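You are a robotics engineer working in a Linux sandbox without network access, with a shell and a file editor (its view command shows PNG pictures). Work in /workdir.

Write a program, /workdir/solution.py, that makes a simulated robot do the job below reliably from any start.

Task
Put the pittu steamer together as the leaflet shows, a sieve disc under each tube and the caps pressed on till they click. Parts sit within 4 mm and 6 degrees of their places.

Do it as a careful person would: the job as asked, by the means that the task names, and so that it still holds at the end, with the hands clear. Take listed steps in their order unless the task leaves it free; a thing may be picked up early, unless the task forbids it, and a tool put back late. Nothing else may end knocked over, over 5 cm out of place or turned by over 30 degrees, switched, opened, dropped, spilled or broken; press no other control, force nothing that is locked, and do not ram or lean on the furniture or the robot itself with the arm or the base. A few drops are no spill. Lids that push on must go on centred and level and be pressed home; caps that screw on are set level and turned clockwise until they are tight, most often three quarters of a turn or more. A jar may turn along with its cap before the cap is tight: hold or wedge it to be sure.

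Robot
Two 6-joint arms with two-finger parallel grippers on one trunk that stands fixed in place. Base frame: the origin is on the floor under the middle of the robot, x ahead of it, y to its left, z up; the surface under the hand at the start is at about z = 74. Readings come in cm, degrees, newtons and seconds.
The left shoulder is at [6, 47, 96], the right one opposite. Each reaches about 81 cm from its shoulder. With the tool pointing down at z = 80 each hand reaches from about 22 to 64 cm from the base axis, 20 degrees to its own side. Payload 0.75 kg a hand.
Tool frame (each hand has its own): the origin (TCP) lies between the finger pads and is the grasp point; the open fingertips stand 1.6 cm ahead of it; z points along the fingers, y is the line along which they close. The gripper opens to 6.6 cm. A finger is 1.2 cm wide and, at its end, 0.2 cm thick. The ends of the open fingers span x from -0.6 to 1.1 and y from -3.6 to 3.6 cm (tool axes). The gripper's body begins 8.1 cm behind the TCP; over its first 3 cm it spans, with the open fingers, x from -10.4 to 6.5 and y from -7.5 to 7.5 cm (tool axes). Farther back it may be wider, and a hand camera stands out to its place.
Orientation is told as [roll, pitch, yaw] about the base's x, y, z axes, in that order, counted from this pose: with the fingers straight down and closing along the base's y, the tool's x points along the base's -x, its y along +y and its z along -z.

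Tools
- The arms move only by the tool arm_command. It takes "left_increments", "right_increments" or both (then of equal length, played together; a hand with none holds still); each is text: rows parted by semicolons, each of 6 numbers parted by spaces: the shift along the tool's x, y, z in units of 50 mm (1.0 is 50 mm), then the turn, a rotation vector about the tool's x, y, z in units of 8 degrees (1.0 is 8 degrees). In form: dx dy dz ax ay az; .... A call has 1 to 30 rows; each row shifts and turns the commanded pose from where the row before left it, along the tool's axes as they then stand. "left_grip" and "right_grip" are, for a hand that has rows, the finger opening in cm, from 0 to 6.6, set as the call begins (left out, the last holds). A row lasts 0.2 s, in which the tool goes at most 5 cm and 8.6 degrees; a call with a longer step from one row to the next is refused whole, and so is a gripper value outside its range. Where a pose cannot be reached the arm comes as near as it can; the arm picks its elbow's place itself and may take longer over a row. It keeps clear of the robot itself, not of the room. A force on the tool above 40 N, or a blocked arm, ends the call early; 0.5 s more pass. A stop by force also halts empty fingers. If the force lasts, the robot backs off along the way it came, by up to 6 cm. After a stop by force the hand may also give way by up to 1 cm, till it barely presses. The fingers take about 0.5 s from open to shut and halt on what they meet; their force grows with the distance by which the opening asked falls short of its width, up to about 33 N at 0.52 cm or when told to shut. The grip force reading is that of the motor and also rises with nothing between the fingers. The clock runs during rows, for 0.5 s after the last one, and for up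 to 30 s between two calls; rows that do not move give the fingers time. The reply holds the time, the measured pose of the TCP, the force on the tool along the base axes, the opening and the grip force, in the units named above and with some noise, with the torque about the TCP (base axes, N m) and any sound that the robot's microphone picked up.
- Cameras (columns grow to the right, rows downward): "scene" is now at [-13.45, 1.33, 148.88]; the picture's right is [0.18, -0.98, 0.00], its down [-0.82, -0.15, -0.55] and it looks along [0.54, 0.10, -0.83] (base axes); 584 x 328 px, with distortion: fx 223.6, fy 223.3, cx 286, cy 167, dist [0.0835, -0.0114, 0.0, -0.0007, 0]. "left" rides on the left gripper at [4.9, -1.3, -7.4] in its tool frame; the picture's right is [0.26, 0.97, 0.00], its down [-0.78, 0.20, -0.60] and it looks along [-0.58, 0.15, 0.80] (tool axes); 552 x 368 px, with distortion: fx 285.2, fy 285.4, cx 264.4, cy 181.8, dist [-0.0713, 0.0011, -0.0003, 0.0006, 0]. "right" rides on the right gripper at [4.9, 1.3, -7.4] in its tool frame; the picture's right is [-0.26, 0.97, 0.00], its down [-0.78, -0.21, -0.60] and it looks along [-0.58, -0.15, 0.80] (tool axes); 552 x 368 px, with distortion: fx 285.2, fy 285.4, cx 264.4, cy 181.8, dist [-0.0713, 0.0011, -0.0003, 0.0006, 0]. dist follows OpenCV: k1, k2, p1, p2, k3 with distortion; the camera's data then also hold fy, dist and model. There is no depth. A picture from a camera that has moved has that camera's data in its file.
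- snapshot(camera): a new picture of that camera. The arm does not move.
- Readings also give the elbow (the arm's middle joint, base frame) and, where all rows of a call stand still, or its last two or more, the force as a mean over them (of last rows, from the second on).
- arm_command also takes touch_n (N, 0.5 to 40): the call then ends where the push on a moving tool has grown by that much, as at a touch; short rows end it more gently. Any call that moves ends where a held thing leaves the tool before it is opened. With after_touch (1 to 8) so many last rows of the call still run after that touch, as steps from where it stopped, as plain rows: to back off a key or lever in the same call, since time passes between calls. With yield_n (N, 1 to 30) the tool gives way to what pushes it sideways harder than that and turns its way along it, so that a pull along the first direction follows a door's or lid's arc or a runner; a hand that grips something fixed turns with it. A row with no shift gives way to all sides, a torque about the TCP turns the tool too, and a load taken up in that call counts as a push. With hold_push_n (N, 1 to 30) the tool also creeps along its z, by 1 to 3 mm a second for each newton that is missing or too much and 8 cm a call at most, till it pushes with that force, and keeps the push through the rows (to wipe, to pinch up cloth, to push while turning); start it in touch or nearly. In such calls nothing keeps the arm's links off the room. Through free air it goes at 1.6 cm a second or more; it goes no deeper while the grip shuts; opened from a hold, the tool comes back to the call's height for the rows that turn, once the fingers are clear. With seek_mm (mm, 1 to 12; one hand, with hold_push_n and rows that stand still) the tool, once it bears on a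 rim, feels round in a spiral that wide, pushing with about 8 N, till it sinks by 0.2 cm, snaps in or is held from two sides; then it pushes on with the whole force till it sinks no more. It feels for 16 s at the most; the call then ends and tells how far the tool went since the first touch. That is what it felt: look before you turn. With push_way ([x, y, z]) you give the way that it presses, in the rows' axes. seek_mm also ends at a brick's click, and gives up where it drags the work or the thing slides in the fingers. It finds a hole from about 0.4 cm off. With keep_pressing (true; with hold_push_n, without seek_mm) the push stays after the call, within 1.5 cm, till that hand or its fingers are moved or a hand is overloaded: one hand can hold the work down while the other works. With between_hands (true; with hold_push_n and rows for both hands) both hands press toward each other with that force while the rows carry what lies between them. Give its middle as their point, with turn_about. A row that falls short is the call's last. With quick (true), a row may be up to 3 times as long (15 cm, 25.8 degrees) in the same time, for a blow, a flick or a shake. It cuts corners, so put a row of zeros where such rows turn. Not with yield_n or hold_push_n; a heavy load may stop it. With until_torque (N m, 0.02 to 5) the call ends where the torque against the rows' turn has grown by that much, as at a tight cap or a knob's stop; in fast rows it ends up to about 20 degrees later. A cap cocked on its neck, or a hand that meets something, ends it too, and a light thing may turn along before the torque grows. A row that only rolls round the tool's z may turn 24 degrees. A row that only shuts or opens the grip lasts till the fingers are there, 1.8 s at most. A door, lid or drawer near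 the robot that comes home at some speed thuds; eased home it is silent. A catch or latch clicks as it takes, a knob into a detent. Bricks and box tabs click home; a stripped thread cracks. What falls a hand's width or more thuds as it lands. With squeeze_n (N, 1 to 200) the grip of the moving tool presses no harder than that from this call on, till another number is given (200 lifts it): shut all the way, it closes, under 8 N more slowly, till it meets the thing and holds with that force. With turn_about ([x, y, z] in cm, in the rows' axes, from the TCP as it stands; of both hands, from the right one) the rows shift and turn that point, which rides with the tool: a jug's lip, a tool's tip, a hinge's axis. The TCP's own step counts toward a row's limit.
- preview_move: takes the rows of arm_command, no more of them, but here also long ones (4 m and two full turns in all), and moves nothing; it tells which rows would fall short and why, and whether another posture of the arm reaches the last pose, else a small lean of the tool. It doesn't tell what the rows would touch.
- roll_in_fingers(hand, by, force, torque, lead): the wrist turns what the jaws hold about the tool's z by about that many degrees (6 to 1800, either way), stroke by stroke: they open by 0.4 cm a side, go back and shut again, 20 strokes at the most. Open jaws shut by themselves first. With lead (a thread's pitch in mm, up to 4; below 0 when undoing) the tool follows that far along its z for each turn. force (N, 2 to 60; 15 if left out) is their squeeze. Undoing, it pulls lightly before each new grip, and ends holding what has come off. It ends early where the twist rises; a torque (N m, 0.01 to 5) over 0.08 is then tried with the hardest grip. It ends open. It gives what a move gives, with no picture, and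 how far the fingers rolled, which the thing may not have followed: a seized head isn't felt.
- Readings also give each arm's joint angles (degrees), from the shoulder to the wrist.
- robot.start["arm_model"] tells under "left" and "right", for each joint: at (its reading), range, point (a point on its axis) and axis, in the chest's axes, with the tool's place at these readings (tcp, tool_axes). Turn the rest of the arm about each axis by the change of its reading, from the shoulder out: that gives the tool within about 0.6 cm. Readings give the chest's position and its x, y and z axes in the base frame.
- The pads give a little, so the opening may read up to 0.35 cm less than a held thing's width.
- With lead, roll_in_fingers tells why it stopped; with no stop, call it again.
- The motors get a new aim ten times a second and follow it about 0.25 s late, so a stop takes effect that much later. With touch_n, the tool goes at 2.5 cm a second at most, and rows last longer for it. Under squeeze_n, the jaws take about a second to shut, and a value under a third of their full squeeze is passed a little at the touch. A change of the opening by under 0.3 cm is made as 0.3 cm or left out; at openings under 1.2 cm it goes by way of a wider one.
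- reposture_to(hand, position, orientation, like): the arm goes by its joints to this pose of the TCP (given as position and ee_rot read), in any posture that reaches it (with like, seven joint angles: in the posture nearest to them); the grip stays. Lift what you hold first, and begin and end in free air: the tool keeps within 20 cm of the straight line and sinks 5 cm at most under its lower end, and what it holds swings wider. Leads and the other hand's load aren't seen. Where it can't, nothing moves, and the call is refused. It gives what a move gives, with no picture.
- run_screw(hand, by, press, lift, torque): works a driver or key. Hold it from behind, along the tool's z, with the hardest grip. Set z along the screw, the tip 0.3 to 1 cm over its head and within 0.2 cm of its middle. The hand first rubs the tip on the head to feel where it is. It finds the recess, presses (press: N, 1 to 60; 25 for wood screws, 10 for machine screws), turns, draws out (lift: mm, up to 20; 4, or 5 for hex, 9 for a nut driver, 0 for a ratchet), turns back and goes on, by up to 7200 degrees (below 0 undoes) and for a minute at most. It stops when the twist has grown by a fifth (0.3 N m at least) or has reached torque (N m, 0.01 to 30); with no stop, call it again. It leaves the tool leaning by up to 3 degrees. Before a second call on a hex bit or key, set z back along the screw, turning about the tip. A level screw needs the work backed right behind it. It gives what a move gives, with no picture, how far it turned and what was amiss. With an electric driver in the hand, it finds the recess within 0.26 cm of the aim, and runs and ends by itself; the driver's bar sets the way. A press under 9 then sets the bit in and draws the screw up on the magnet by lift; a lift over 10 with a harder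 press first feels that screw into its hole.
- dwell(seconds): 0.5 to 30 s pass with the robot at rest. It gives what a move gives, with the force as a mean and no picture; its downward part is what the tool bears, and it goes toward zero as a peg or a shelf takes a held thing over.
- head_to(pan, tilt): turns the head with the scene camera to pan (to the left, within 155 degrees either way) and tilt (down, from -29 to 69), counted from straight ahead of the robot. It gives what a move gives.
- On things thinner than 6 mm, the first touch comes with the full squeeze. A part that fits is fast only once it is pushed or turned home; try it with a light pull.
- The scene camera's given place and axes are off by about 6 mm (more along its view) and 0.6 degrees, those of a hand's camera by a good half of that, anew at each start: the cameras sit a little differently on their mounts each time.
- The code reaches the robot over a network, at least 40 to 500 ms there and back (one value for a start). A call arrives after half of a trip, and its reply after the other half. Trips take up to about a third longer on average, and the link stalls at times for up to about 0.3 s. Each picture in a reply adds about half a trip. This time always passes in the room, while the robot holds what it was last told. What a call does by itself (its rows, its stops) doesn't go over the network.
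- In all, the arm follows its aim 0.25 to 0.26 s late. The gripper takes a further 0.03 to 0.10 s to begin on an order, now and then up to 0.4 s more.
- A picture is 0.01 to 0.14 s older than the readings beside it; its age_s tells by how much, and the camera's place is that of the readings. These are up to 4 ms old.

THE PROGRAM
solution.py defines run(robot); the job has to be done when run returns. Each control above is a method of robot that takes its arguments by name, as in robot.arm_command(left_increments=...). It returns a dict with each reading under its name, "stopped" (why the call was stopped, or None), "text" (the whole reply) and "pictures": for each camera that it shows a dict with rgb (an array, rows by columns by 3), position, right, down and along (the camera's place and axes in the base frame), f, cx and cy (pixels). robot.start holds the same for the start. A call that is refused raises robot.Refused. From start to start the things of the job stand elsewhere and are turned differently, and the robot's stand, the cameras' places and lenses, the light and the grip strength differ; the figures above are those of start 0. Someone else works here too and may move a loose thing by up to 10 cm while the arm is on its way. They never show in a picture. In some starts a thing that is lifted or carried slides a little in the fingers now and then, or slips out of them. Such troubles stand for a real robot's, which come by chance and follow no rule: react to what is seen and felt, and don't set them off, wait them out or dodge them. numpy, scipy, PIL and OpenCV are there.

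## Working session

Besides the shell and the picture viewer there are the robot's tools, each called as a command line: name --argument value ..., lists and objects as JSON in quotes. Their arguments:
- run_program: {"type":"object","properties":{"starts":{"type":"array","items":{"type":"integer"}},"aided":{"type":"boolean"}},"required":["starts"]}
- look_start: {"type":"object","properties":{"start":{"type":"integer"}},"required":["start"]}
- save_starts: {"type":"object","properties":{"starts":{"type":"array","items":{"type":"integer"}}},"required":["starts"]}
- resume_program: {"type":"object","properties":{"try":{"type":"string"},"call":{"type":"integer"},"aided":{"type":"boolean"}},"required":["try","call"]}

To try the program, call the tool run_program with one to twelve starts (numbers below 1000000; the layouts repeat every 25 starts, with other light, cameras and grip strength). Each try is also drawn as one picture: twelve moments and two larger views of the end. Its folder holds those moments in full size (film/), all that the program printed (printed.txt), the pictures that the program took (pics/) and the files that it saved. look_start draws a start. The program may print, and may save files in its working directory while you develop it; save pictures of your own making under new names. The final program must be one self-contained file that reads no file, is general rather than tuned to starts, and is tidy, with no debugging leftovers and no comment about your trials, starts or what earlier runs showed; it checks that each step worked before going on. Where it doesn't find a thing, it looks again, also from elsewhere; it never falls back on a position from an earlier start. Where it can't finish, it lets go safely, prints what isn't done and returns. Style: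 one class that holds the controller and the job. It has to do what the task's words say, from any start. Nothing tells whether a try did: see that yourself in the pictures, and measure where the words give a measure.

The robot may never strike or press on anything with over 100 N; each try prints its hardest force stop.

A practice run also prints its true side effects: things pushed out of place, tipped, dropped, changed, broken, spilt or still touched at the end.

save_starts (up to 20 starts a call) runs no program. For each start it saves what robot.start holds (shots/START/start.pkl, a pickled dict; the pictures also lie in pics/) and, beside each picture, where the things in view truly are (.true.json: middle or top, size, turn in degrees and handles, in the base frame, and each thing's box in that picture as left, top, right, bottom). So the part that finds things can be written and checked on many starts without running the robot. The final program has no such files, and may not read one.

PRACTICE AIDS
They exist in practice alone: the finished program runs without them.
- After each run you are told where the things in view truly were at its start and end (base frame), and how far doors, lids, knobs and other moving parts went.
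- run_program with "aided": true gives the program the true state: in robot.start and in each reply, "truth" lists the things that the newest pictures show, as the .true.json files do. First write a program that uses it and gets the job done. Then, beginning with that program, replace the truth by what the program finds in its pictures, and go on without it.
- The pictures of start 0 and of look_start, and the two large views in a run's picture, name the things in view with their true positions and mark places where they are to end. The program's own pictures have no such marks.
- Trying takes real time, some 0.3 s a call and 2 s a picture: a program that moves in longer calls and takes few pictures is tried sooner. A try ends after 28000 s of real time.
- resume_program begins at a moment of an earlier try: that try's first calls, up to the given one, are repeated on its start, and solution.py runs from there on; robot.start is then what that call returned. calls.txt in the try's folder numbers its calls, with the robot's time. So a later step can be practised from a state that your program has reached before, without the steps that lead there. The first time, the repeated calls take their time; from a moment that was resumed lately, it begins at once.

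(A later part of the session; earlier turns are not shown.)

```bash
cd /workdir && wc -l src/*.py && cat src/a_geom.py
```

```text
  433 src/a_geom.py
  318 src/b_see.py
  342 src/c_move.py
  317 src/d_job.py
   56 src/z_dev.py
 1466 total
"""Puts the pittu steamer together: lid, valve weight, sieve discs, tubes and caps.

Lengths are in cm, angles in radians, poses are 4 x 4 matrices. One Kalman filter holds the
errors of the arms and cameras together with the poses of the parts; it is fed by fitting the
parts' outlines to the edges in each picture.
"""
import re
from types import SimpleNamespace

import cv2
import numpy as np
from scipy.ndimage import distance_transform_edt, map_coordinates
from scipy.optimize import least_squares
from scipy.spatial.transform import Rotation

DEG = np.pi / 180
TABLE = 74.0
HANDS = ("left", "right")
SIDE = {"left": -1, "right": 1}
SHOULDER = {"left": np.array([6.0, 47.0, 96.0]), "right": np.array([6.0, -47.0, 96.0])}
DOWN = np.diag([-1.0, 1.0, -1.0])
OPEN = 6.6
PINCH = np.array([0.3, 0.0, 1.0])  # middle of the finger pads, tool frame
STICTION = np.array([0.27, 0.58, 0.34, 0.11, 0.11, 0.28]) * DEG  # usual lag of each joint as it breaks loose
STIFFNESS = np.array([80, 300, 260, 60, 110, 30]) * 100  # of each joint, N cm to the radian
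WANDER = np.array([0.06, 0.08, 0.10, 0.20, 0.20, 0.20]) * DEG  # joint errors that change with posture
GREY, ORANGE, RED, EITHER = range(4)  # layers of a picture; the last is grey with edges of either sign
GRID = np.array([14, -62, TABLE]), (72, 128, 34)  # corner and size of the table's map, in cells of 1 cm


# ---------------------------------------------------------------- poses and arm kinematics

def turn(vector):
    return cv2.Rodrigues(np.asarray(vector, float))[0]


def rot_y(angle):
    c, s = np.cos(angle), np.sin(angle)
    return np.array([[c, 0, s], [0, 1, 0], [-s, 0, c]])


def rot_z(angle):
    c, s = np.cos(angle), np.sin(angle)
    return np.array([[c, -s, 0], [s, c, 0], [0, 0, 1]])


def rotvec(matrix):
    return Rotation.from_matrix(matrix).as_rotvec()


def frame(place=(0, 0, 0), axes=np.eye(3)):
    pose = np.eye(4)
    pose[:3, :3], pose[:3, 3] = axes, place
    return pose


def nudge(error, pivot=np.zeros(3)):
    """Pose that shifts by error[:3] and turns by error[3:] about the pivot."""
    axes = turn(error[3:])
    return frame(error[:3] + pivot - axes @ pivot, axes)


def raised(pose, height):
    return frame((0, 0, height)) @ pose


def apply(pose, points):
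    return points @ pose[:3, :3].T + pose[:3, 3]


def unit(vectors):
    return vectors / np.maximum(np.linalg.norm(vectors, axis=-1, keepdims=True), 1e-9)


def bearing(hand, place):
    offset = place[:2] - SHOULDER[hand][:2]
    return np.arctan2(offset[1], offset[0])


def tool_axes(heading, tilt):
    """Fingers pointing down, leaning out toward the heading by tilt, closing level."""
    return rot_z(heading) @ rot_y(-tilt) @ DOWN


def forward(hand, q):
    side = SIDE[hand]
    upper = rot_z(side * q[0]) @ rot_y(q[1])
    fore = upper @ rot_y(q[2])
    axes = fore @ rot_z(side * q[3]) @ rot_y(q[4]) @ rot_z(side * q[5])
    return frame(SHOULDER[hand] + upper @ [5.96, 0, 30] + 30 * fore[:, 2] + 19.97 * axes[:, 2], axes)


def inverse(hand, pose):
    """Joint angles for a tool pose; the arm is stretched where the pose is out of reach."""
    side, upper, crank = SIDE[hand], np.hypot(5.96, 30), np.arctan2(5.96, 30)
    wrist = pose[:3, 3] - 19.97 * pose[:3, 2] - SHOULDER[hand]
    waist = np.arctan2(wrist[1], wrist[0])
    bend = np.arccos(np.clip((wrist @ wrist - upper ** 2 - 900) / (60 * upper), -1, 1))
    shoulder = (np.arctan2(np.hypot(*wrist[:2]), wrist[2]) - crank
                - np.arctan2(30 * np.sin(bend), upper + 30 * np.cos(bend)))
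    rest = (rot_z(waist) @ rot_y(shoulder + bend + crank)).T @ pose[:3, :3]
    return np.array([side * waist, shoulder, bend + crank, side * np.arctan2(rest[1, 2], rest[0, 2]),
                     np.arccos(np.clip(rest[2, 2], -1, 1)), side * np.arctan2(rest[2, 1], -rest[2, 0])])


def jacobian(hand, q, point):
    """Shift of a point of the tool frame for a turn of each joint."""
    place = apply(forward(hand, q), point)
    return np.array([apply(forward(hand, q + 1e-5 * step), point) - place for step in np.eye(6)]).T / 1e-5


# ---------------------------------------------------------------- shapes of the parts

def edge(arc, z, r, sign, layer=GREY, rounding=0.0, at=(0.0, 0.0), thin=0.0, weight=1.0):
    """A circle about the z axis ('all', or its 'near' or 'far' half) or the two 'sides' of a
    cylinder. sign is 1 where the picture's layer falls outward, -1 where it rises."""
    return SimpleNamespace(arc=arc, z=z, r=r, sign=sign, layer=layer, rounding=rounding, at=np.array(at), thin=thin,
                           weight=weight if sign else 0.3, telling=weight * abs(sign),
                           on_wood=sign == 1 and layer == GREY and not thin)


def rim(z, outer, inner, at=(0.0, 0.0)):
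    """The two edges of a thin bright rim."""
    return [edge("all", z, (outer + inner) / 2, sign, at=at, thin=(outer - inner) / 2) for sign in (1, -1)]


SOCKETS = [5.1 * np.array([np.cos(a), np.sin(a)]) for a in np.arange(3) * 120 * DEG]
# face: height of the outline that is looked for; proof: match needed to believe a new find;
# solids: upright hollow cylinders (x, y, bottom, top, outer radius, inner radius)
SHAPES = {
    "pot": SimpleNamespace(
        count=1, radius=9.3, height=8.8, face=8.8, proof=0.55,
        edges=rim(8.8, 8.47, 8.18),
        solids=[(0, 0, 0, 8.8, 8.49, 8.16), (0, 0, 1, 7, 9.2, 8.16)]),
    "lid": SimpleNamespace(
        count=1, radius=8.8, height=6.0, face=1.1, proof=0.55,
        edges=[edge("all", 1.07, 8.81, 1), edge("near", 1.19, 0.86, -1), edge("far", 4.6, 0.86, -1),
               edge("sides", (1.3, 4.4), 0.86, -1)]
        + [e for at in SOCKETS for e in rim(2.94, 2.8, 2.6, at) + [edge("all", 1.18, 0.63, -1, at=at)]],
        solids=[(0, 0, 0.9, 1.1, 8.8, 0), (0, 0, 1, 4.5, 0.86, 0), (0, 0, 4, 5.9, 0.3, 0)]
        + [(*at, 1, 2.94, 2.82, 2.58) for at in SOCKETS]),
    "valve": SimpleNamespace(
        count=1, radius=1.1, height=2.4, face=1.9, proof=0.8,
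        edges=[edge("near", 1.42, 1.1, 1, RED), edge("far", 2.4, 1.1, 1, RED, 0.53),
               edge("sides", (1.42, 1.87), 1.1, 1, RED)],
        solids=[(0, 0, 0, 2.1, 1.1, 0)]),
    "disc": SimpleNamespace(
        count=3, radius=2.4, height=2.4, face=0.2, proof=0.8,
        edges=[edge("all", 0.2, 2.38, 1), edge("sides", (0.4, 2.1), 0.59, 0),
               edge("far", 2.4, 0.59, 0, rounding=0.1)],
        solids=[(0, 0, 0, 0.2, 2.38, 0), (0, 0, 0, 2.4, 0.59, 0)]),
    "tube": SimpleNamespace(
        count=3, radius=2.65, height=12.5, face=12.5, proof=0.55,
        edges=[*rim(12.5, 2.41, 2.21),
               edge("sides", (9.8, 12.3), 2.42, 0), edge("sides", (3.25, 9.2), 2.58, 1, ORANGE, weight=0.2),
               edge("near", 9.42, 2.4, -1, ORANGE, weight=0.4), edge("near", 3.04, 2.6, 1, ORANGE, weight=0.15),
               edge("near", 0, 2.42, 0), edge("sides", (0.2, 2.6), 2.42, 0)],
        solids=[(0, 0, 0, 12.5, 2.42, 2.19), (0, 0, 3.15, 9.27, 2.58, 2.19)]),
    "cap": SimpleNamespace(
        count=3, radius=2.8, height=3.4, face=1.5, proof=0.8,
        edges=[edge("all", 1.44, 2.73, 1), edge("near", 2.28, 0.75, -1),
               edge("far", 3.4, 0.75, -1, rounding=0.22), edge("sides", (2.28, 3.15), 0.75, -1),
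               edge("near", 0, 2.75, 0), edge("sides", (0.1, 1.34), 2.75, 0)],
        solids=[(0, 0, 0, 1.44, 2.73, 0), (0, 0, 0, 1.84, 2.0, 0), (0, 0, 0, 2.14, 1.2, 0),
                (0, 0, 0, 3.3, 0.75, 0)]),
}


def outline(edges, eye, scale):
    """Points of the edges as seen from the eye (part frame) at scale pixels to the cm."""
    rows, density = [], scale / 3
    for index, e in enumerate(edges):
        sight = eye[:2] - e.at
        toward, half = np.arctan2(sight[1], sight[0]), np.arccos(min(1.0, e.r / max(np.hypot(*sight), 1e-6)))
        if e.arc == "sides":
            n = int(np.clip((e.z[1] - e.z[0]) * density * np.hypot(*sight) / np.linalg.norm(eye), 1, 12))
            angle = toward + np.repeat([-half, half], n)
            z = np.tile(e.z[0] + (e.z[1] - e.z[0]) * (np.arange(n) + 0.5) / n, 2)
        else:
            low, high = {"all": (0, 2 * np.pi), "near": (-half, half), "far": (half, 2 * np.pi - half)}[e.arc]
            n = int(np.clip((high - low) * e.r * density, 3, 80))
            angle = toward + low + (high - low) * (np.arange(n) + 0.5) / n
            z = np.full(n, e.z - e.rounding)
        out = np.c_[np.cos(angle), np.sin(angle), 0 * z]
        points = np.c_[e.at + (e.r - e.rounding) * out[:, :2], z]
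        along = np.tile([0, 0, 1.0], (len(z), 1)) if e.arc == "sides" else np.c_[-out[:, 1], out[:, 0], 0 * z]
        normal = unit(np.cross(along, eye - points))
        out[:, 2] = {"far": 1, "near": -1}.get(e.arc, 0)
        normal *= np.sign((normal * out).sum(1))[:, None]
        if e.thin:  # blur pushes the two edges of a thin rim apart
            points += e.sign * normal * np.cbrt((e.thin * (normal * out).sum(1)) ** 3 + (1.3 / scale) ** 3)[:, None]
        rows.append(np.c_[points + e.rounding * normal, normal, np.tile([e.sign, e.layer, index], (len(z), 1))])
    rows = np.vstack(rows)
    return rows[:, :3], rows[:, 3:6], *rows[:, 6:].T.astype(int)


def hidden(points, eye, solids, margin=0.06):
    """Which of the points the solids hide from the eye (all in one frame)."""
    ray = eye - points
    rise = np.where(abs(ray[:, 2]) < 1e-6, 1e-6, ray[:, 2])
    covered = np.zeros(len(points), bool)
    for x, y, bottom, top, outer, inner in solids:
        enter, leave = np.sort(np.clip((np.c_[bottom + margin, top - margin] - points[:, 2:]) / rise[:, None], 0, 1)).T
        start = points[:, :2] - (x, y)
        nearest = np.clip(-(start * ray[:, :2]).sum(1) / np.maximum((ray[:, :2] ** 2).sum(1), 1e-9), enter, leave)
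        least, first, last = (np.hypot(*(start + t[:, None] * ray[:, :2]).T) for t in (nearest, enter, leave))
        covered |= (leave > enter) & (least < outer - margin) & (np.maximum(first, last) > inner + margin * (inner > 0))
    return covered


# ---------------------------------------------------------------- pictures

def lens_of(picture):
    return SimpleNamespace(f=np.array([picture["f"], picture["fy"]]), c=np.array([picture["cx"], picture["cy"]]),
                           dist=np.array(picture["dist"], float), size=np.array(picture["rgb"].shape[1::-1]))


def project(lens, camera, points):
    """Pixels of the points; far outside the picture for points that the lens cannot see."""
    local = (points - camera[:3, 3]) @ camera[:3, :3]
    depth = np.maximum(local[..., 2], 0.01)
    x, y = local[..., 0] / depth, local[..., 1] / depth
    r = np.minimum(x * x + y * y, 3)
    k1, k2, p1, p2 = lens.dist[:4]
    scale = 1 + k1 * r + k2 * r * r
    bent = [x * scale + np.clip(2 * p1 * x * y + p2 * (r + 2 * x * x), -0.1, 0.1),
            y * scale + np.clip(p1 * (r + 2 * y * y) + 2 * p2 * x * y, -0.1, 0.1)]
    return np.stack(bent, -1) * lens.f + lens.c


def project_edges(lens, camera, points, normals):
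    """Pixels of edge points, and the outward normals of the edges in the picture."""
    pixels = project(lens, camera, points)
    along = project(lens, camera, points + 0.01 * unit(np.cross(normals, camera[:3, 3] - points))) - pixels
    return pixels, unit(np.stack([along[..., 1], -along[..., 0]], -1))


def sight_lines(lens, camera, pixels):
    matrix = np.array([[lens.f[0], 0, lens.c[0]], [0, lens.f[1], lens.c[1]], [0, 0, 1]])
    flat = cv2.undistortPoints(pixels.astype(float)[:, None], matrix, lens.dist)[:, 0]
    return np.c_[flat, np.ones(len(flat))] @ camera[:3, :3].T


def lookup(image, pixels, *planes):
    """Values at the nearest pixels; pixels outside the image give those of its border."""
    column, row = np.moveaxis(np.clip(pixels + 0.5, 0, np.array(image.shape[:-3:-1]) - 1).astype(int), -1, 0)
    return image[(*planes, row, column)]


def layers_of(rgb):
    red, green, blue = cv2.split(cv2.GaussianBlur(rgb.astype(np.float32), (0, 0), 0.7))
    return np.array([(green + 2 * blue) / 450, 2 * (red - blue) / (red + blue + 30),
                     2 * (red - green) / (red + green + 30)])


def wood_of(layers, clear):
    """Where the picture has the colour of the table top."""
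    red = cv2.GaussianBlur(layers[RED], (0, 0), 1.2)
    yellow = cv2.GaussianBlur(layers[ORANGE], (0, 0), 1.2) - 1.4 * red
    brown = clear & (red > 0.24)
    if not brown.any():
        return brown
    return clear & (red > 0.56 * np.median(red[brown])) & (yellow < np.median(yellow[brown]) + 0.14)


def slopes_of(layers):
    """Gradients of the layers (x, y), saturating toward unit length."""
    dy, dx = np.gradient([1.5 * np.sqrt(layers[GREY]), *layers[1:]], axis=(1, 2))
    return np.array([dx, dy]) / np.sqrt(dx * dx + dy * dy + 0.025 ** 2)


def edge_maps(slopes, clear):
    """For each layer and each of 12 directions: is there an edge within some 3 pixels? (half size)"""
    maps = []
    for dx, dy in slopes.swapaxes(0, 1) * clear:
        for angle in np.arange(12) * 30 * DEG:
            match = np.maximum(dx * np.float32(np.cos(angle)) + dy * np.float32(np.sin(angle)), 0) ** 4
            maps.append(cv2.GaussianBlur(cv2.dilate(match, np.ones((3, 3)))[::2, ::2], (0, 0), 0.8))
    maps = np.array(maps + [np.maximum(maps[n], maps[(n + 6) % 12]) for n in range(12)])
    maps[:, [0, -1]] = maps[:, :, [0, -1]] = 0
    return maps


def edge_plane(normals, sign, layer):
    direction = np.round(np.arctan2(normals[..., 1], normals[..., 0]) / (30 * DEG)).astype(int) + 6 * (sign > 0)
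    return np.where(sign, layer, EITHER) * 12 + direction % 12


def find_edges(layers, pixels, normals, sign, layer, reach, bias=1.0):
    """Offset and contrast of the best edge within reach along each normal."""
    offsets = np.arange(-reach - 1.5, reach + 1.51, 0.5)
    probes = pixels[:, None] + offsets[:, None] * normals[:, None]
    values = map_coordinates(layers, [np.repeat(layer[:, None], len(offsets), 1), probes[..., 1], probes[..., 0]],
                             order=1, mode="nearest")
    fall, offsets = values[:, :-4] - values[:, 4:], offsets[2:-2]
    fall = np.where(sign[:, None] == 0, abs(fall), sign[:, None] * fall)
    left, middle, right = fall[:, :-2], fall[:, 1:-1], fall[:, 2:]
    peaks = np.where((middle >= right) & (middle > left), np.maximum(middle, 0), 0)
    best = np.arange(len(pixels)), (np.sqrt(peaks) * np.exp(-bias * (offsets[1:-1] / reach) ** 2)).argmax(1)
    bend = np.minimum(left[best] - 2 * middle[best] + right[best], -1e-9)
    return offsets[1:-1][best[1]] + np.clip(0.25 * (left[best] - right[best]) / bend, -0.5, 0.5), peaks[best]


def nominal_mount(hand):
    along = unit(np.array([-0.5765, -0.1525 * SIDE[hand], 0.8027]))
    down = unit(np.cross(along, [-0.2557 * SIDE[hand], 0.9668, 0]))
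    return frame((4.85, 1.27 * SIDE[hand], -7.42), np.c_[np.cross(down, along), down, along])


def fit_mount(hand, pictures, width):
    """Pose of a hand's camera in the tool frame, from the edges of the open fingers."""
    lens, nominal = lens_of(pictures[0]), nominal_mount(hand)
    light = np.mean([picture["rgb"].max(2) for picture in pictures], 0)
    layers = np.log(cv2.GaussianBlur(light, (0, 0), 0.7) + 30)[None]
    back, across = np.linspace(0.3, 4, 16)[:, None], np.linspace(0.2, 0.8, 8)[:, None]
    lines = [((-0.143, 0, 1.516) + back * (-0.352, 0.095, -1), (-1, -1, 0)),
             ((-0.143, 0, 1.516) + across * (0.969, 0, 0), (0, -1, 1)),
             ((0.826, 0.226, 1.516) + 0.8 * back * (0.201, 0.433, -1), (1, 1, 0))]
    points, normals = [], []
    for mirror in ((1, 1, 1), (1, -1, 1)):
        for line, out in lines:
            points.append((line + (0, width / 2, 0)) * mirror)
            normal = unit(np.cross(points[-1][1] - points[-1][0], nominal[:3, 3] - points[-1]))
            normals.append(normal * np.sign(normal @ np.multiply(out, mirror))[:, None])
    points, normals = np.vstack(points), np.vstack(normals)
    error, zero = np.zeros(6), np.zeros(len(points), int)
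    for reach in (40, 30, 20, 12, 8, 5, 3, 2, 2):
        pixels, out = project_edges(lens, nominal @ nudge(error), points, normals)
        offset, contrast = find_edges(layers, pixels, out, zero, zero, reach, bias=0)

        def misfit(e):
            shift = ((project(lens, nominal @ nudge(e), points) - pixels) * out).sum(1)
            return np.r_[(shift - offset) * np.clip(contrast / 0.25, 0, 1), e[:3] / 0.3, e[3:] / (0.1 * DEG)]

        error = least_squares(misfit, error, loss="soft_l1", f_scale=max(0.5, reach / 6),
                              x_scale=[1, 1, 1, DEG, DEG, DEG]).x
    return nominal @ nudge(error)


def finger_mask(lens, mount, width):
    mask = np.zeros(lens.size[::-1], np.uint8)
    blade = [(x, y, 1.55 - t) for t in np.linspace(0, 7, 12)
             for x in (-0.15 - 0.352 * t, 0.83 + 0.21 * t) for y in (0.09 * t, 0.23 + 0.44 * min(t, 5.5))]
    hub = [(2.1 * np.cos(a), y, 2.1 * np.sin(a) - 4.4) for a in np.arange(0, 360, 20) * DEG for y in (1, 4.7)]
    for solid in (blade, hub):
        for side in (-1, 1):
            corners = project(lens, mount, np.add(solid, (0, width / 2, 0)) * (1, side, 1))
            cv2.fillConvexPoly(mask, cv2.convexHull(np.int32(np.clip(corners, -2000, 2000))), 1)
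    return cv2.dilate(mask, cv2.getStructuringElement(cv2.MORPH_ELLIPSE, (11, 11))) > 0


# ---------------------------------------------------------------- the hand among the things

# How each kind is handled. tip: height of the fingertips over its foot; widths: least and most opening
# when it is held; gap: opening to come and go with; depth: how far it sinks into its seat; mouth: radius
# of the seat's rim; tilt: most lean of the tool at the seat; seat: height of the seat over the table.
HANDLING = {
    "lid": SimpleNamespace(tip=3.1, widths=(1.2, 2.0), gap=3.6, depth=1.0, mouth=8.3, tilt=45, seat=8.0),
    "valve": SimpleNamespace(tip=0.8, widths=(1.6, 2.5), gap=3.9, depth=1.4, mouth=0.9, tilt=35, seat=12.8),
    "disc": SimpleNamespace(tip=1.0, widths=(0.7, 1.5), gap=3.0, depth=1.8, mouth=2.7, tilt=20, seat=9.2),
    "tube": SimpleNamespace(tip=10.0, widths=(4.3, 5.4), gap=OPEN, depth=1.6, mouth=2.7, tilt=15, seat=9.4),
    "cap": SimpleNamespace(tip=2.42, widths=(1.0, 1.8), gap=3.4, depth=1.2, mouth=2.3, tilt=20, seat=20.7),
}
TILTS = np.arange(0, 71, 5) * DEG  # tool's lean away from the shoulder
SWINGS = np.array([-90, -65, -45, -30, -15, 0, 15, 30, 45, 65, 90]) * DEG  # tool's heading off the arm's


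def box(xs, ys, zs):
    return np.stack(np.meshgrid(xs, ys, zs), -1).reshape(-1, 3)


def ring(radius, count):
    around = np.arange(count) * 2 * np.pi / count
    return radius * np.c_[np.cos(around), np.sin(around), 0 * around]


def hand_points(hand, width):
    """Points on the outside of a gripper, tool frame."""
    fingers = [(x, side * (width / 2 + 0.23 + 0.43 * min(t, 5.5)), 1.5 - t) for side in (-1, 1)
               for t in (0, 1.2, 2.5, 4, 5.5, 7.5) for x in (-0.15 - 0.35 * t, 0.83 + 0.2 * t)]
    hubs = box((-2, 2), np.array([-1, 1]) * (width / 2 + 4.6), (-3,))
    return np.vstack([fingers, hubs, box((3.3, 6.4), 1.27 * SIDE[hand] + np.array([-1.5, 1.5]), (-5.9, -9)),
                      box((-3.5, 0, 3.5), np.linspace(-7.5, 7.5, 7), (-8.1, -11)),
                      box((-10.4, -7), (-2.3, 0, 2.3), (-8.1, -13)), box((-4, 0, 4), (-3, 3), (-14, -18, -22))])


def forearm_points(hand, q):
    upper = rot_z(SIDE[hand] * q[0]) @ rot_y(q[1])
    return apply(frame(SHOULDER[hand] + upper @ [5.96, 0, 30], upper @ rot_y(q[2])),
                 box((3.5,), (-3, 0, 3), np.linspace(6, 30, 7)))


def within_limits(q, margin=0.0):
    return (q[1] < (68 - margin) * DEG and q[2] > (31 + 5 * margin) * DEG and 12 * DEG < q[4] < 122 * DEG
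            and abs(q[3]) < 100 * DEG and abs(q[5]) < 170 * DEG)


def clearance(points, columns):
    """Least distance from the points to upright columns (x, y, radius, top)."""
    across = np.hypot(points[:, :1] - columns[:, 0], points[:, 1:2] - columns[:, 1]) - columns[:, 2]
    return np.maximum(across, points[:, 2:] - columns[:, 3]).min(initial=20)


def sweep(hand, start, end):
    """Poses from start to end, round the shoulder, easing in and out."""
    ends = []
    for pose in (start, end):
        heading = bearing(hand, pose[:3, 3])
        ends.append((heading, frame(axes=rot_z(-heading)) @ frame(-SHOULDER[hand]) @ pose))
    (first, near), (last, far) = ends
    twist = rotvec(near[:3, :3].T @ far[:3, :3])
    length = np.hypot(np.linalg.norm(far[:3, 3] - near[:3, 3]), (last - first) * max(near[0, 3], far[0, 3]))
    count = 2 + int(max(length / 2.6, (np.linalg.norm(twist) + abs(last - first)) / (4.6 * DEG)))
    return [frame(SHOULDER[hand], rot_z(first + t * (last - first)))
            @ frame(near[:3, 3] + t * (far[:3, 3] - near[:3, 3]), near[:3, :3] @ turn(t * twist))
            for t in (1 - np.cos(np.pi * np.arange(1, count + 1) / count)) / 2]


def grasp_pose(kind, place, heading, tilt):
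    axes = tool_axes(heading, tilt)
    height = HANDLING[kind].tip + 0.52 * (np.cos(tilt) + np.sin(tilt))
    return frame(place + (0, 0, height) - axes @ PINCH, axes)


def backed(pose, distance):
    return pose @ frame((0, 0, -distance))


# Stations for looking: bearing (degrees), reach, height, swing of the tool (degrees).
PARK = (0, 26, 108, 0)
STATIONS = {"left": [(38, 28, 108, 0), (15, 30, 108, 10), (18, 48, 104, -15), (38, 50, 104, 0), (58, 48, 104, 20),
                     (60, 30, 108, -20)],
            "right": [(58, 32, 108, -10), (58, 50, 104, 20), (40, 50, 104, 0), (25, 46, 104, 10), (35, 28, 108, 10)]}
```

```bash
cd /workdir && cat src/c_move.py
```

```text
    # ------------------------------------------------------------ moving

    def joints_for(self, hand, pose):
        """The joint readings at which the tool truly has this pose."""
        q = inverse(hand, frame(-self.x[self.FIRST[hand]:][12:15]) @ pose)
        return q - self.joint_errors(hand, q, self.x)

    def learn_friction(self, hand, moved, lead):
        """Kalman update after a free move: a joint that slid has come to rest at the edge of its band."""
        friction = self.friction[hand]
        slid = (moved * np.sign(lead) > 0.08 * DEG) & (abs(lead) > 0.99 * friction.band)
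        at_edge = slid | (abs(friction.lag) > friction.band)
        rows = np.c_[np.eye(6), -np.diag(np.sign(np.where(slid, lead, friction.lag)))]
        state = np.r_[friction.lag, friction.band]
        surprise = abs(rows @ state) * at_edge
        drift = 0.03 * abs(moved).max() + surprise * (surprise > 0.4 * DEG)
        cov, rows = friction.cov + np.diag(np.r_[drift, STICTION / 50] ** 2), rows[at_edge]
        gain = cov @ rows.T @ np.linalg.inv(rows @ cov @ rows.T + (0.1 * DEG) ** 2 * np.eye(len(rows)))
        state, friction.cov = state - gain @ rows @ state, cov - gain @ rows @ cov
        friction.lag, friction.band = state[:6], np.clip(state[6:], 0.4 * STICTION, 1.8 * STICTION)

    def play(self, hand, joints, leads, grip=None, contact=False):
        """Runs through joint readings, the command leading each by what friction or a push needs."""
        start, friction = self.q[hand], self.friction[hand]
        command, rows = forward(hand, start + friction.lag), []
        for q, lead in zip([*joints, joints[-1]], [*leads, leads[-1]]):
            step = np.linalg.inv(command) @ forward(hand, q + lead)
            shift, spin = step[:3, 3] / 5, rotvec(step[:3, :3])
            count = 1 + int(max(np.linalg.norm(shift), np.linalg.norm(spin) / (8 * DEG)) / 0.97)
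            shift = np.linalg.solve(sum(turn(spin * n / count) for n in range(count)), shift)
            rows += [" ".join(f"{value:.6f}" for value in (*shift, *spin / count / (8 * DEG)))] * count
            command = command @ step
        for chunk in np.array_split(rows, (len(rows) + 29) // 30):
            order = {hand + "_increments": "; ".join(chunk)} | ({} if grip is None else {hand + "_grip": grip})
            self.take_reading(self.robot.arm_command(**order))
            if self.reading["stopped"] or "out of reach" in self.reading["text"]:
                friction.lag = np.zeros(6)
                raise RuntimeError(f"the {hand} arm was stopped: {self.reading['stopped'] or 'out of reach'}")
        friction.lag = joints[-1] + leads[-1] - self.q[hand]
        if not contact:
            self.learn_friction(hand, self.q[hand] - start, leads[-1])

    def follow(self, hand, poses, **options):
        friction = self.friction[hand]
        joints, leads = [self.q[hand]], [friction.lag]
        for pose in poses:
            joints.append(self.joints_for(hand, pose))
            leads.append(np.clip(leads[-1] + (joints[-1] - joints[-2]) * friction.band / (0.1 * DEG),
                                 -friction.band, friction.band))
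        self.play(hand, joints[1:], leads[1:], **options)

    def move(self, hand, pose, **options):
        self.follow(hand, self.route(hand, self.pose(hand), pose), **options)

    def creep(self, hand, pose, point=PINCH, **options):
        """A short, exact move of a point of the tool frame; friction is taken up before it starts."""
        start, friction = self.q[hand], self.friction[hand]
        goal = self.joints_for(hand, pose)
        wanted, q = apply(forward(hand, goal), point), goal.copy()
        q[3:] = np.where(abs(goal - start)[3:] < 0.5 * DEG, start[3:], goal[3:])
        for _ in range(2):
            q[:3] += np.linalg.solve(jacobian(hand, q, point)[:, :3], wanted - apply(forward(hand, q), point))
        change = np.where(abs(q - start) < 0.05 * DEG, 0, q - start)
        lead = friction.band * np.sign(change)
        count = int(np.clip(3 + abs(change).max() / DEG, 4, 12))
        joints = [start] * 2 + [start + change * (1 - t ** 1.7) for t in np.linspace(1, 0, count + 1)[1:]]
        self.play(hand, joints, [(friction.lag + lead) / 2] + [lead] * (count + 1), **options)

    def push(self, hand, force, point):
        """Adds a straight downward force at a point of the tool frame, without moving it."""
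        q, lag = self.q[hand], self.friction[hand].lag
        more = jacobian(hand, q, point).T @ (0, 0, -force) / STIFFNESS
        self.play(hand, [q] * 6, [lag + more * min(n / 4, 1) for n in range(1, 7)], contact=True)

    def miss(self, hand, pose, point=PINCH):
        return apply(self.pose(hand), point) - apply(pose, point)

    def set_grip(self, hand, opening):
        self.play(hand, [self.q[hand]], [self.friction[hand].lag], opening, contact=True)
        return self.reading[hand + "_width"]

    # ------------------------------------------------------------ keeping clear

    def columns(self, without=(), extra=()):
        """The table and the parts that stand on it, as upright columns (x, y, radius, top)."""
        found = [(0, 0, 500, TABLE - 0.3), *extra]
        for part in self.parts:
            if part.base is not None and part.parent not in HANDS and not any(part is p for p in without):
                pose = self.pose(part)
                for x, y, _, top, radius, _ in part.shape.solids:
                    centre = apply(pose, np.array([x, y, top]))
                    found.append((*centre[:2], radius, centre[2]))
        return np.array(found)

    def held(self, hand):
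        return next((part for part in self.parts if part.parent == hand), None)

    def room(self, hand, pose, points, columns, margin=0.0):
        """Clearance of the hand and forearm at a pose; -inf where the arm cannot take it."""
        q = self.joints_for(hand, pose)
        if not within_limits(q, margin):
            return -np.inf
        points = np.vstack([apply(pose, points), forearm_points(hand, q)])
        return min(clearance(points, columns),
                   map_coordinates(self.clutter, (points - GRID[0]).T, order=1, mode="nearest").min())

    def leaned(self, hand, pose):
        """The pose, leaned about the fingertips as far as the arm needs to reach it."""
        across = rot_z(bearing(hand, pose[:3, 3])) @ (0, -1, 0)
        for lean in sorted(np.arange(-40, 70, 2) * DEG, key=abs):
            result = nudge(np.r_[0, 0, 0, lean * across], pose[:3, 3]) @ pose
            if within_limits(self.joints_for(hand, result)):
                return result
        return pose

    def route(self, hand, start, end):
        return [self.leaned(hand, pose) for pose in sweep(hand, start, end)]

    def outside(self, hand, opening=0):
        """Points on the outside of a hand and of what it holds, tool frame."""
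        points, part = hand_points(hand, max(self.reading[hand + "_width"], opening)), self.held(hand)
        if part is None:
            return points
        foot = np.vstack([ring(part.shape.radius, 24), ring(part.shape.radius / 2, 8)])
        return np.vstack([points, apply(np.linalg.inv(self.pose(hand)) @ self.pose(part), foot)])

    def travel(self, hand, goal, **options):
        """Up, across and down to a pose, keeping clear of things. A held part is carried low."""
        start, columns, points = self.pose(hand), self.columns(), self.outside(hand, options.get("grip", 0))
        floor = (min if self.held(hand) else max)(start[2, 3], goal[2, 3])
        ends = [(end[:3, 3], self.room(hand, self.leaned(hand, end), points, columns) - 0.5) for end in (start, goal)]

        def at(pose, height, reach=99):
            offset = pose[:2, 3] - SHOULDER[hand][:2]
            return frame((*(unit(offset) * min(reach - np.linalg.norm(offset), 0)), height - pose[2, 3])) @ pose

        def shortfall(pose):
            wanted = min(2.5, *(room + 0.4 * np.linalg.norm((pose[:3, 3] - end)[:2]) for end, room in ends))
            return min(wanted - self.room(hand, self.leaned(hand, pose), points, columns), 20)

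        def clear_height(pose):
            heights = floor + np.arange(0, 32, 1.5)
            return next((z for z in heights if shortfall(at(pose, z)) <= 0), heights[-1])

        routes = []
        for reach in (99, 50, 44, 38, 30):
            corners = [start, at(start, floor, reach), at(goal, floor, reach), goal]
            if reach < 99 and all(abs(at(end, 0) - at(end, 0, reach)).max() < 1 for end in (start, goal)):
                continue
            track = [start] + [pose for a, b in zip(corners, corners[1:]) if abs(at(a, 0) - at(b, 0)).max() > 1e-3
                               for pose in sweep(hand, at(a, floor), at(b, floor))] + [goal]
            way = np.r_[0, np.linalg.norm(np.diff([pose[:2, 3] for pose in track], axis=0), axis=1).cumsum()]
            heights = np.r_[start[2, 3], [clear_height(pose) for pose in track[1:-1]], goal[2, 3]]
            heights = (heights - 1.5 * np.maximum(abs(way - way[:, None]) - 2.5, 0)).max(1)
            track = [at(pose, z) for pose, z in zip(track, heights)]
            worst = max(0, *map(shortfall, track))
            lean = max(np.linalg.norm(rotvec(pose[:3, :3].T @ self.leaned(hand, pose)[:3, :3])) for pose in track)
            routes.append((way[-1] + 3 * heights.max() + 30 * worst + lean / DEG, worst, track))
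            if heights.max() < max(start[2, 3], goal[2, 3]) + 3 and not worst and not lean:
                break
        _, worst, track = min(routes, key=lambda route: route[0])
        self.note("travel", hand, [round(float(e[1]), 1) for e in ends], "short", worst, "top", max(p[2, 3] for p in track), len(track))
        if worst > 2:
            raise RuntimeError(f"the {hand} hand found no clear way")
        if track[0][2, 3] > start[2, 3] + 0.5:
            self.move(hand, track[0], **options)
        self.follow(hand, [self.leaned(hand, pose) for pose in track[1:]], **options)
        if track[-1][2, 3] > goal[2, 3] + 0.5:
            self.move(hand, goal, **options)

    def sight_of(self, hand, pose, points):
        """Share of the points that a hand's camera would see with the tool at this pose."""
        now, self.q[hand] = self.q[hand], self.joints_for(hand, pose)
        camera = self.camera_pose(hand)
        shown = lookup(self.view.clear, project(self.view.lens, camera, points)) & ~self.covered(points, camera[:3, 3])
        self.q[hand] = now
        return shown.mean()

    # ------------------------------------------------------------ planning

    def first_tilt(self, hand, kind, place):
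        """Number of the least tilt with which a hand reaches a part at this place."""
        for n, tilt in enumerate(TILTS):
            pose = grasp_pose(kind, place, bearing(hand, place), tilt)
            if all(within_limits(self.joints_for(hand, raised(pose, up)), 1.0) for up in (0, HANDLING[kind].depth + 1)):
                return n
        return len(TILTS)

    def stance_costs(self, hand, kind, place, tilt, columns):
        """What speaks against holding a part at this place with this tilt, for each swing of the tool."""
        costs, points = [], hand_points(hand, HANDLING[kind].gap)
        for swing in SWINGS:
            pose = grasp_pose(kind, place, bearing(hand, place) + swing, tilt)
            room = self.room(hand, pose, points, columns, 1.0)
            if room > 0.2:
                room = min(room, self.room(hand, raised(pose, HANDLING[kind].depth + 1), points, columns, 1.0),
                           self.room(hand, self.leaned(hand, backed(pose, 6)), points, columns))
            costs.append(abs(swing) / (30 * DEG) + 2 * max(2 - room, 0) ** 2 if room > 0.2 else np.inf)
        return np.array(costs)

    def take_cost(self, kind, place, columns, hands=HANDS):
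        """What speaks against the best way to take a part from this place."""
        best = np.inf
        for hand in hands:
            for tilt in TILTS[self.first_tilt(hand, kind, place):]:
                if tilt / (10 * DEG) < best:
                    best = min(best, tilt / (10 * DEG) + self.stance_costs(hand, kind, place, tilt, columns).min())
        return best

    def plan_carry(self, hand, part, source, target, columns, there=None):
        """Cheapest way for one hand to take a part from source to target: onto the table or, given the
        columns there, into its seat."""
        best, kind, final = SimpleNamespace(cost=np.inf), part.kind, there is not None
        for tilt in TILTS[max(self.first_tilt(hand, kind, place) for place in (source, target)):]:
            cost = tilt / (10 * DEG) + final * max(tilt / DEG - HANDLING[kind].tilt, 0) / 2
            if cost > best.cost:
                break
            take = self.stance_costs(hand, kind, source, tilt, columns)
            if cost + take.min() < best.cost:
                costs = cost + take[:, None] + self.stance_costs(hand, kind, target, tilt, there if final else columns)
                if final and part is self.lid:  # one socket should end nearest to the shoulder
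                    socket = np.arctan2(*self.pose(part)[1::-1, 0]) - bearing(hand, source)
                    costs += 1 + np.cos(3 * (socket + SWINGS - SWINGS[:, None]))
                i, k = np.unravel_index(costs.argmin(), costs.shape)
                if costs[i, k] < best.cost:
                    best = SimpleNamespace(cost=costs[i, k], part=part, hand=hand, tilt=tilt, take=SWINGS[i],
                                           put=SWINGS[k], source=source, target=target, final=final)
        return best

    def free_spots(self, part, keep=()):
        """Places on the table where a part could stand, each with the room left round it; none is near
        the parts to keep."""
        columns, found = self.columns([part], [(*self.place(p)[:2], 10, 99) for p in keep])[1:], []
        for cell in 2 * np.argwhere(self.leeway[::2, ::2] > part.shape.radius + 2):
            spot = GRID[0] + (*cell, 0)
            found.append((spot, clearance(spot[None] - (0, 0, 50), columns) - part.shape.radius))
        return [(spot, room) for spot, room in found if room > 1.5]

    def steamer(self, tall, shift=(0, 0)):
        """The steamer with its lid and valve on (and its tubes, if tall), as columns."""
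        centre = self.place(self.pot)[:2] + shift
        return [(*centre, 9.2, TABLE + 7), (*centre, 8.8, TABLE + 9.1), (*centre, 1.1, TABLE + 15.2),
                (*centre, 7.9, TABLE + (24 if tall else 11.3))]

    def plan_relay(self, part, target=None, there=None, keep=()):
        """Cheapest way to set a part down where a hand can take it on to the target (if None, to the
        far side of the steamer)."""
        source, kind, options = self.place(part), part.kind, []
        columns = later = self.columns([part])
        if part is not self.lid:
            later = self.columns([part], self.steamer(kind in ("tube", "cap") and target is None))
        if target is None:
            centre, there = self.place(self.pot) + (0, 0, HANDLING[kind].seat), columns[:1]
            target = centre + 3 * unit(min((centre - at for at in SHOULDER.values()), key=np.linalg.norm))
        final = {hand: self.first_tilt(hand, kind, target) for hand in HANDS}
        first = {hand: self.first_tilt(hand, kind, source) for hand in HANDS}
        takes = {hand: self.take_cost(kind, source, columns, [hand]) for hand in HANDS}
        for spot, room in self.free_spots(part, keep):
            tilts = {hand: self.first_tilt(hand, kind, spot) for hand in HANDS}
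            second, builder = min((max(final[hand], tilts[hand]), hand) for hand in HANDS)
            crowding = max(4.5 - room, 0) + np.linalg.norm(spot - source) / 40 + second - min(final.values())
            for hand in HANDS:
                if max(first[hand], tilts[hand], second) < len(TILTS) and np.linalg.norm(spot - source) > 4:
                    options.append((crowding + max(takes[hand], tilts[hand] / 2) + second / 2, crowding, spot, hand, builder))
        best = SimpleNamespace(cost=np.inf)
        for bound, crowding, spot, hand, builder in sorted(options, key=lambda option: option[0])[:150]:
            if bound + 0.5 >= best.cost:
                break
            plan = self.plan_carry(hand, part, source, spot, columns)
            if plan.cost + crowding < best.cost:
                plan.cost += crowding + self.plan_carry(builder, part, spot, target, later, there).cost
                best = min(best, plan, key=lambda p: p.cost)
        return best

    def loose(self, kind=None):
        return [part for part in self.parts[1:] if kind in (None, part.kind) and not part.lost and part.seat is None]

    def plan_clearing(self, wanted):
        """Cheapest way to move a neighbour that hems in one of the wanted parts."""
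        plans = [SimpleNamespace(cost=np.inf)]
        for part in wanted:
            place = self.place(part)
            near = [other for other in self.loose() if other is not part and other is not self.lid
                    and np.linalg.norm(self.place(other) - place) < (22 if other.kind == "tube" else 13)]
            now, alone = (self.take_cost(part.kind, place, self.columns([part, *gone])) for gone in ([], near))
            for other in near if alone < now - 2 else []:
                rest = min(self.take_cost(part.kind, place, self.columns([part, other])),
                           alone + 20 + np.linalg.norm(self.place(other) - place) - 15 * (other.kind == "tube"))
                if rest < min(now - 1, *(plan.cost for plan in plans)):
                    plans.append(self.plan_relay(other, keep=wanted))
                    plans[-1].cost += rest + 2
        return min(plans, key=lambda plan: plan.cost)

    def plan_step(self, kind, parent, target):
        """The next carry that brings a part of this kind to, or nearer to, the target."""
        there = self.columns([parent, *self.loose(kind)])
        plans = [self.plan_carry(hand, part, self.place(part), target, self.columns([part]), there)
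                 for part in self.loose(kind) for hand in HANDS]
        needed = min(self.first_tilt(hand, kind, target) for hand in HANDS)
        fair = 4 + max(3 * needed - 0.6 * HANDLING[kind].tilt, 0) + 6 * (kind == "lid")
        if min(plan.cost for plan in plans) > fair:
            for part in self.loose(kind):
                plans.append(self.plan_relay(part, target, there))
                plans[-1].cost += 1
        if min(plan.cost for plan in plans) > fair + 6:
            plans.append(self.plan_clearing(self.loose(kind)))
        return min(plans, key=lambda plan: plan.cost)

    def plan_ahead(self):
        """A carry that fetches a part which the tubes on the steamer would cut off."""
        for part in self.loose():
            now, later = (self.take_cost(part.kind, self.place(part), self.columns(self.loose(), self.steamer(tall)))
                          for tall in (False, True))
            if later > max(7, now + 2):
                plan = self.plan_relay(part)
                return plan if plan.cost < 16 else min(plan, self.plan_clearing([part]), key=lambda p: p.cost)
        return SimpleNamespace(cost=np.inf)

    def plan_slide(self, hand):
        """How to shift the steamer, held by its lid, so that no part is cut off behind it."""
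        parts = [part for part in self.loose() if part is not self.lid]
        bare, others = self.columns(self.parts), self.columns([self.pot])[1:]

        def trouble(part, shift):
            columns = np.vstack([bare, self.steamer(False, shift)])
            return max(min(self.take_cost(part.kind, self.place(part), columns), 40) - floors[id(part)], 0)

        floors = {id(part): self.take_cost(part.kind, self.place(part), bare) + 1.5 for part in parts}
        parts.sort(key=lambda part: -trouble(part, (0, 0)))
        least, best = sum(trouble(part, (0, 0)) for part in parts), None
        for shift in np.vstack([ring(distance, 18) for distance in (4.4, 6, 8, 10, 12, 14)]):
            way = self.place(self.pot) + np.linspace(0.2, 1, 5)[:, None] * shift
            cost = 2 + np.linalg.norm(shift) / 3 + min(self.first_tilt(h, "tube", way[-1] + (0, 0, 9.4)) for h in HANDS) / 2
            if (clearance(way - (0, 0, 50), others) < 10.3 or lookup(self.leeway, (way[-1] - GRID[0])[1::-1]) < 9.5
                    or self.room(hand, frame(shift) @ self.pose(hand), self.outside(hand), bare) < 1):
                continue
            for part in parts:
                cost += trouble(part, shift[:2]) if cost < least else 0
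            if cost < least:
                least, best = cost, shift
        return best
```

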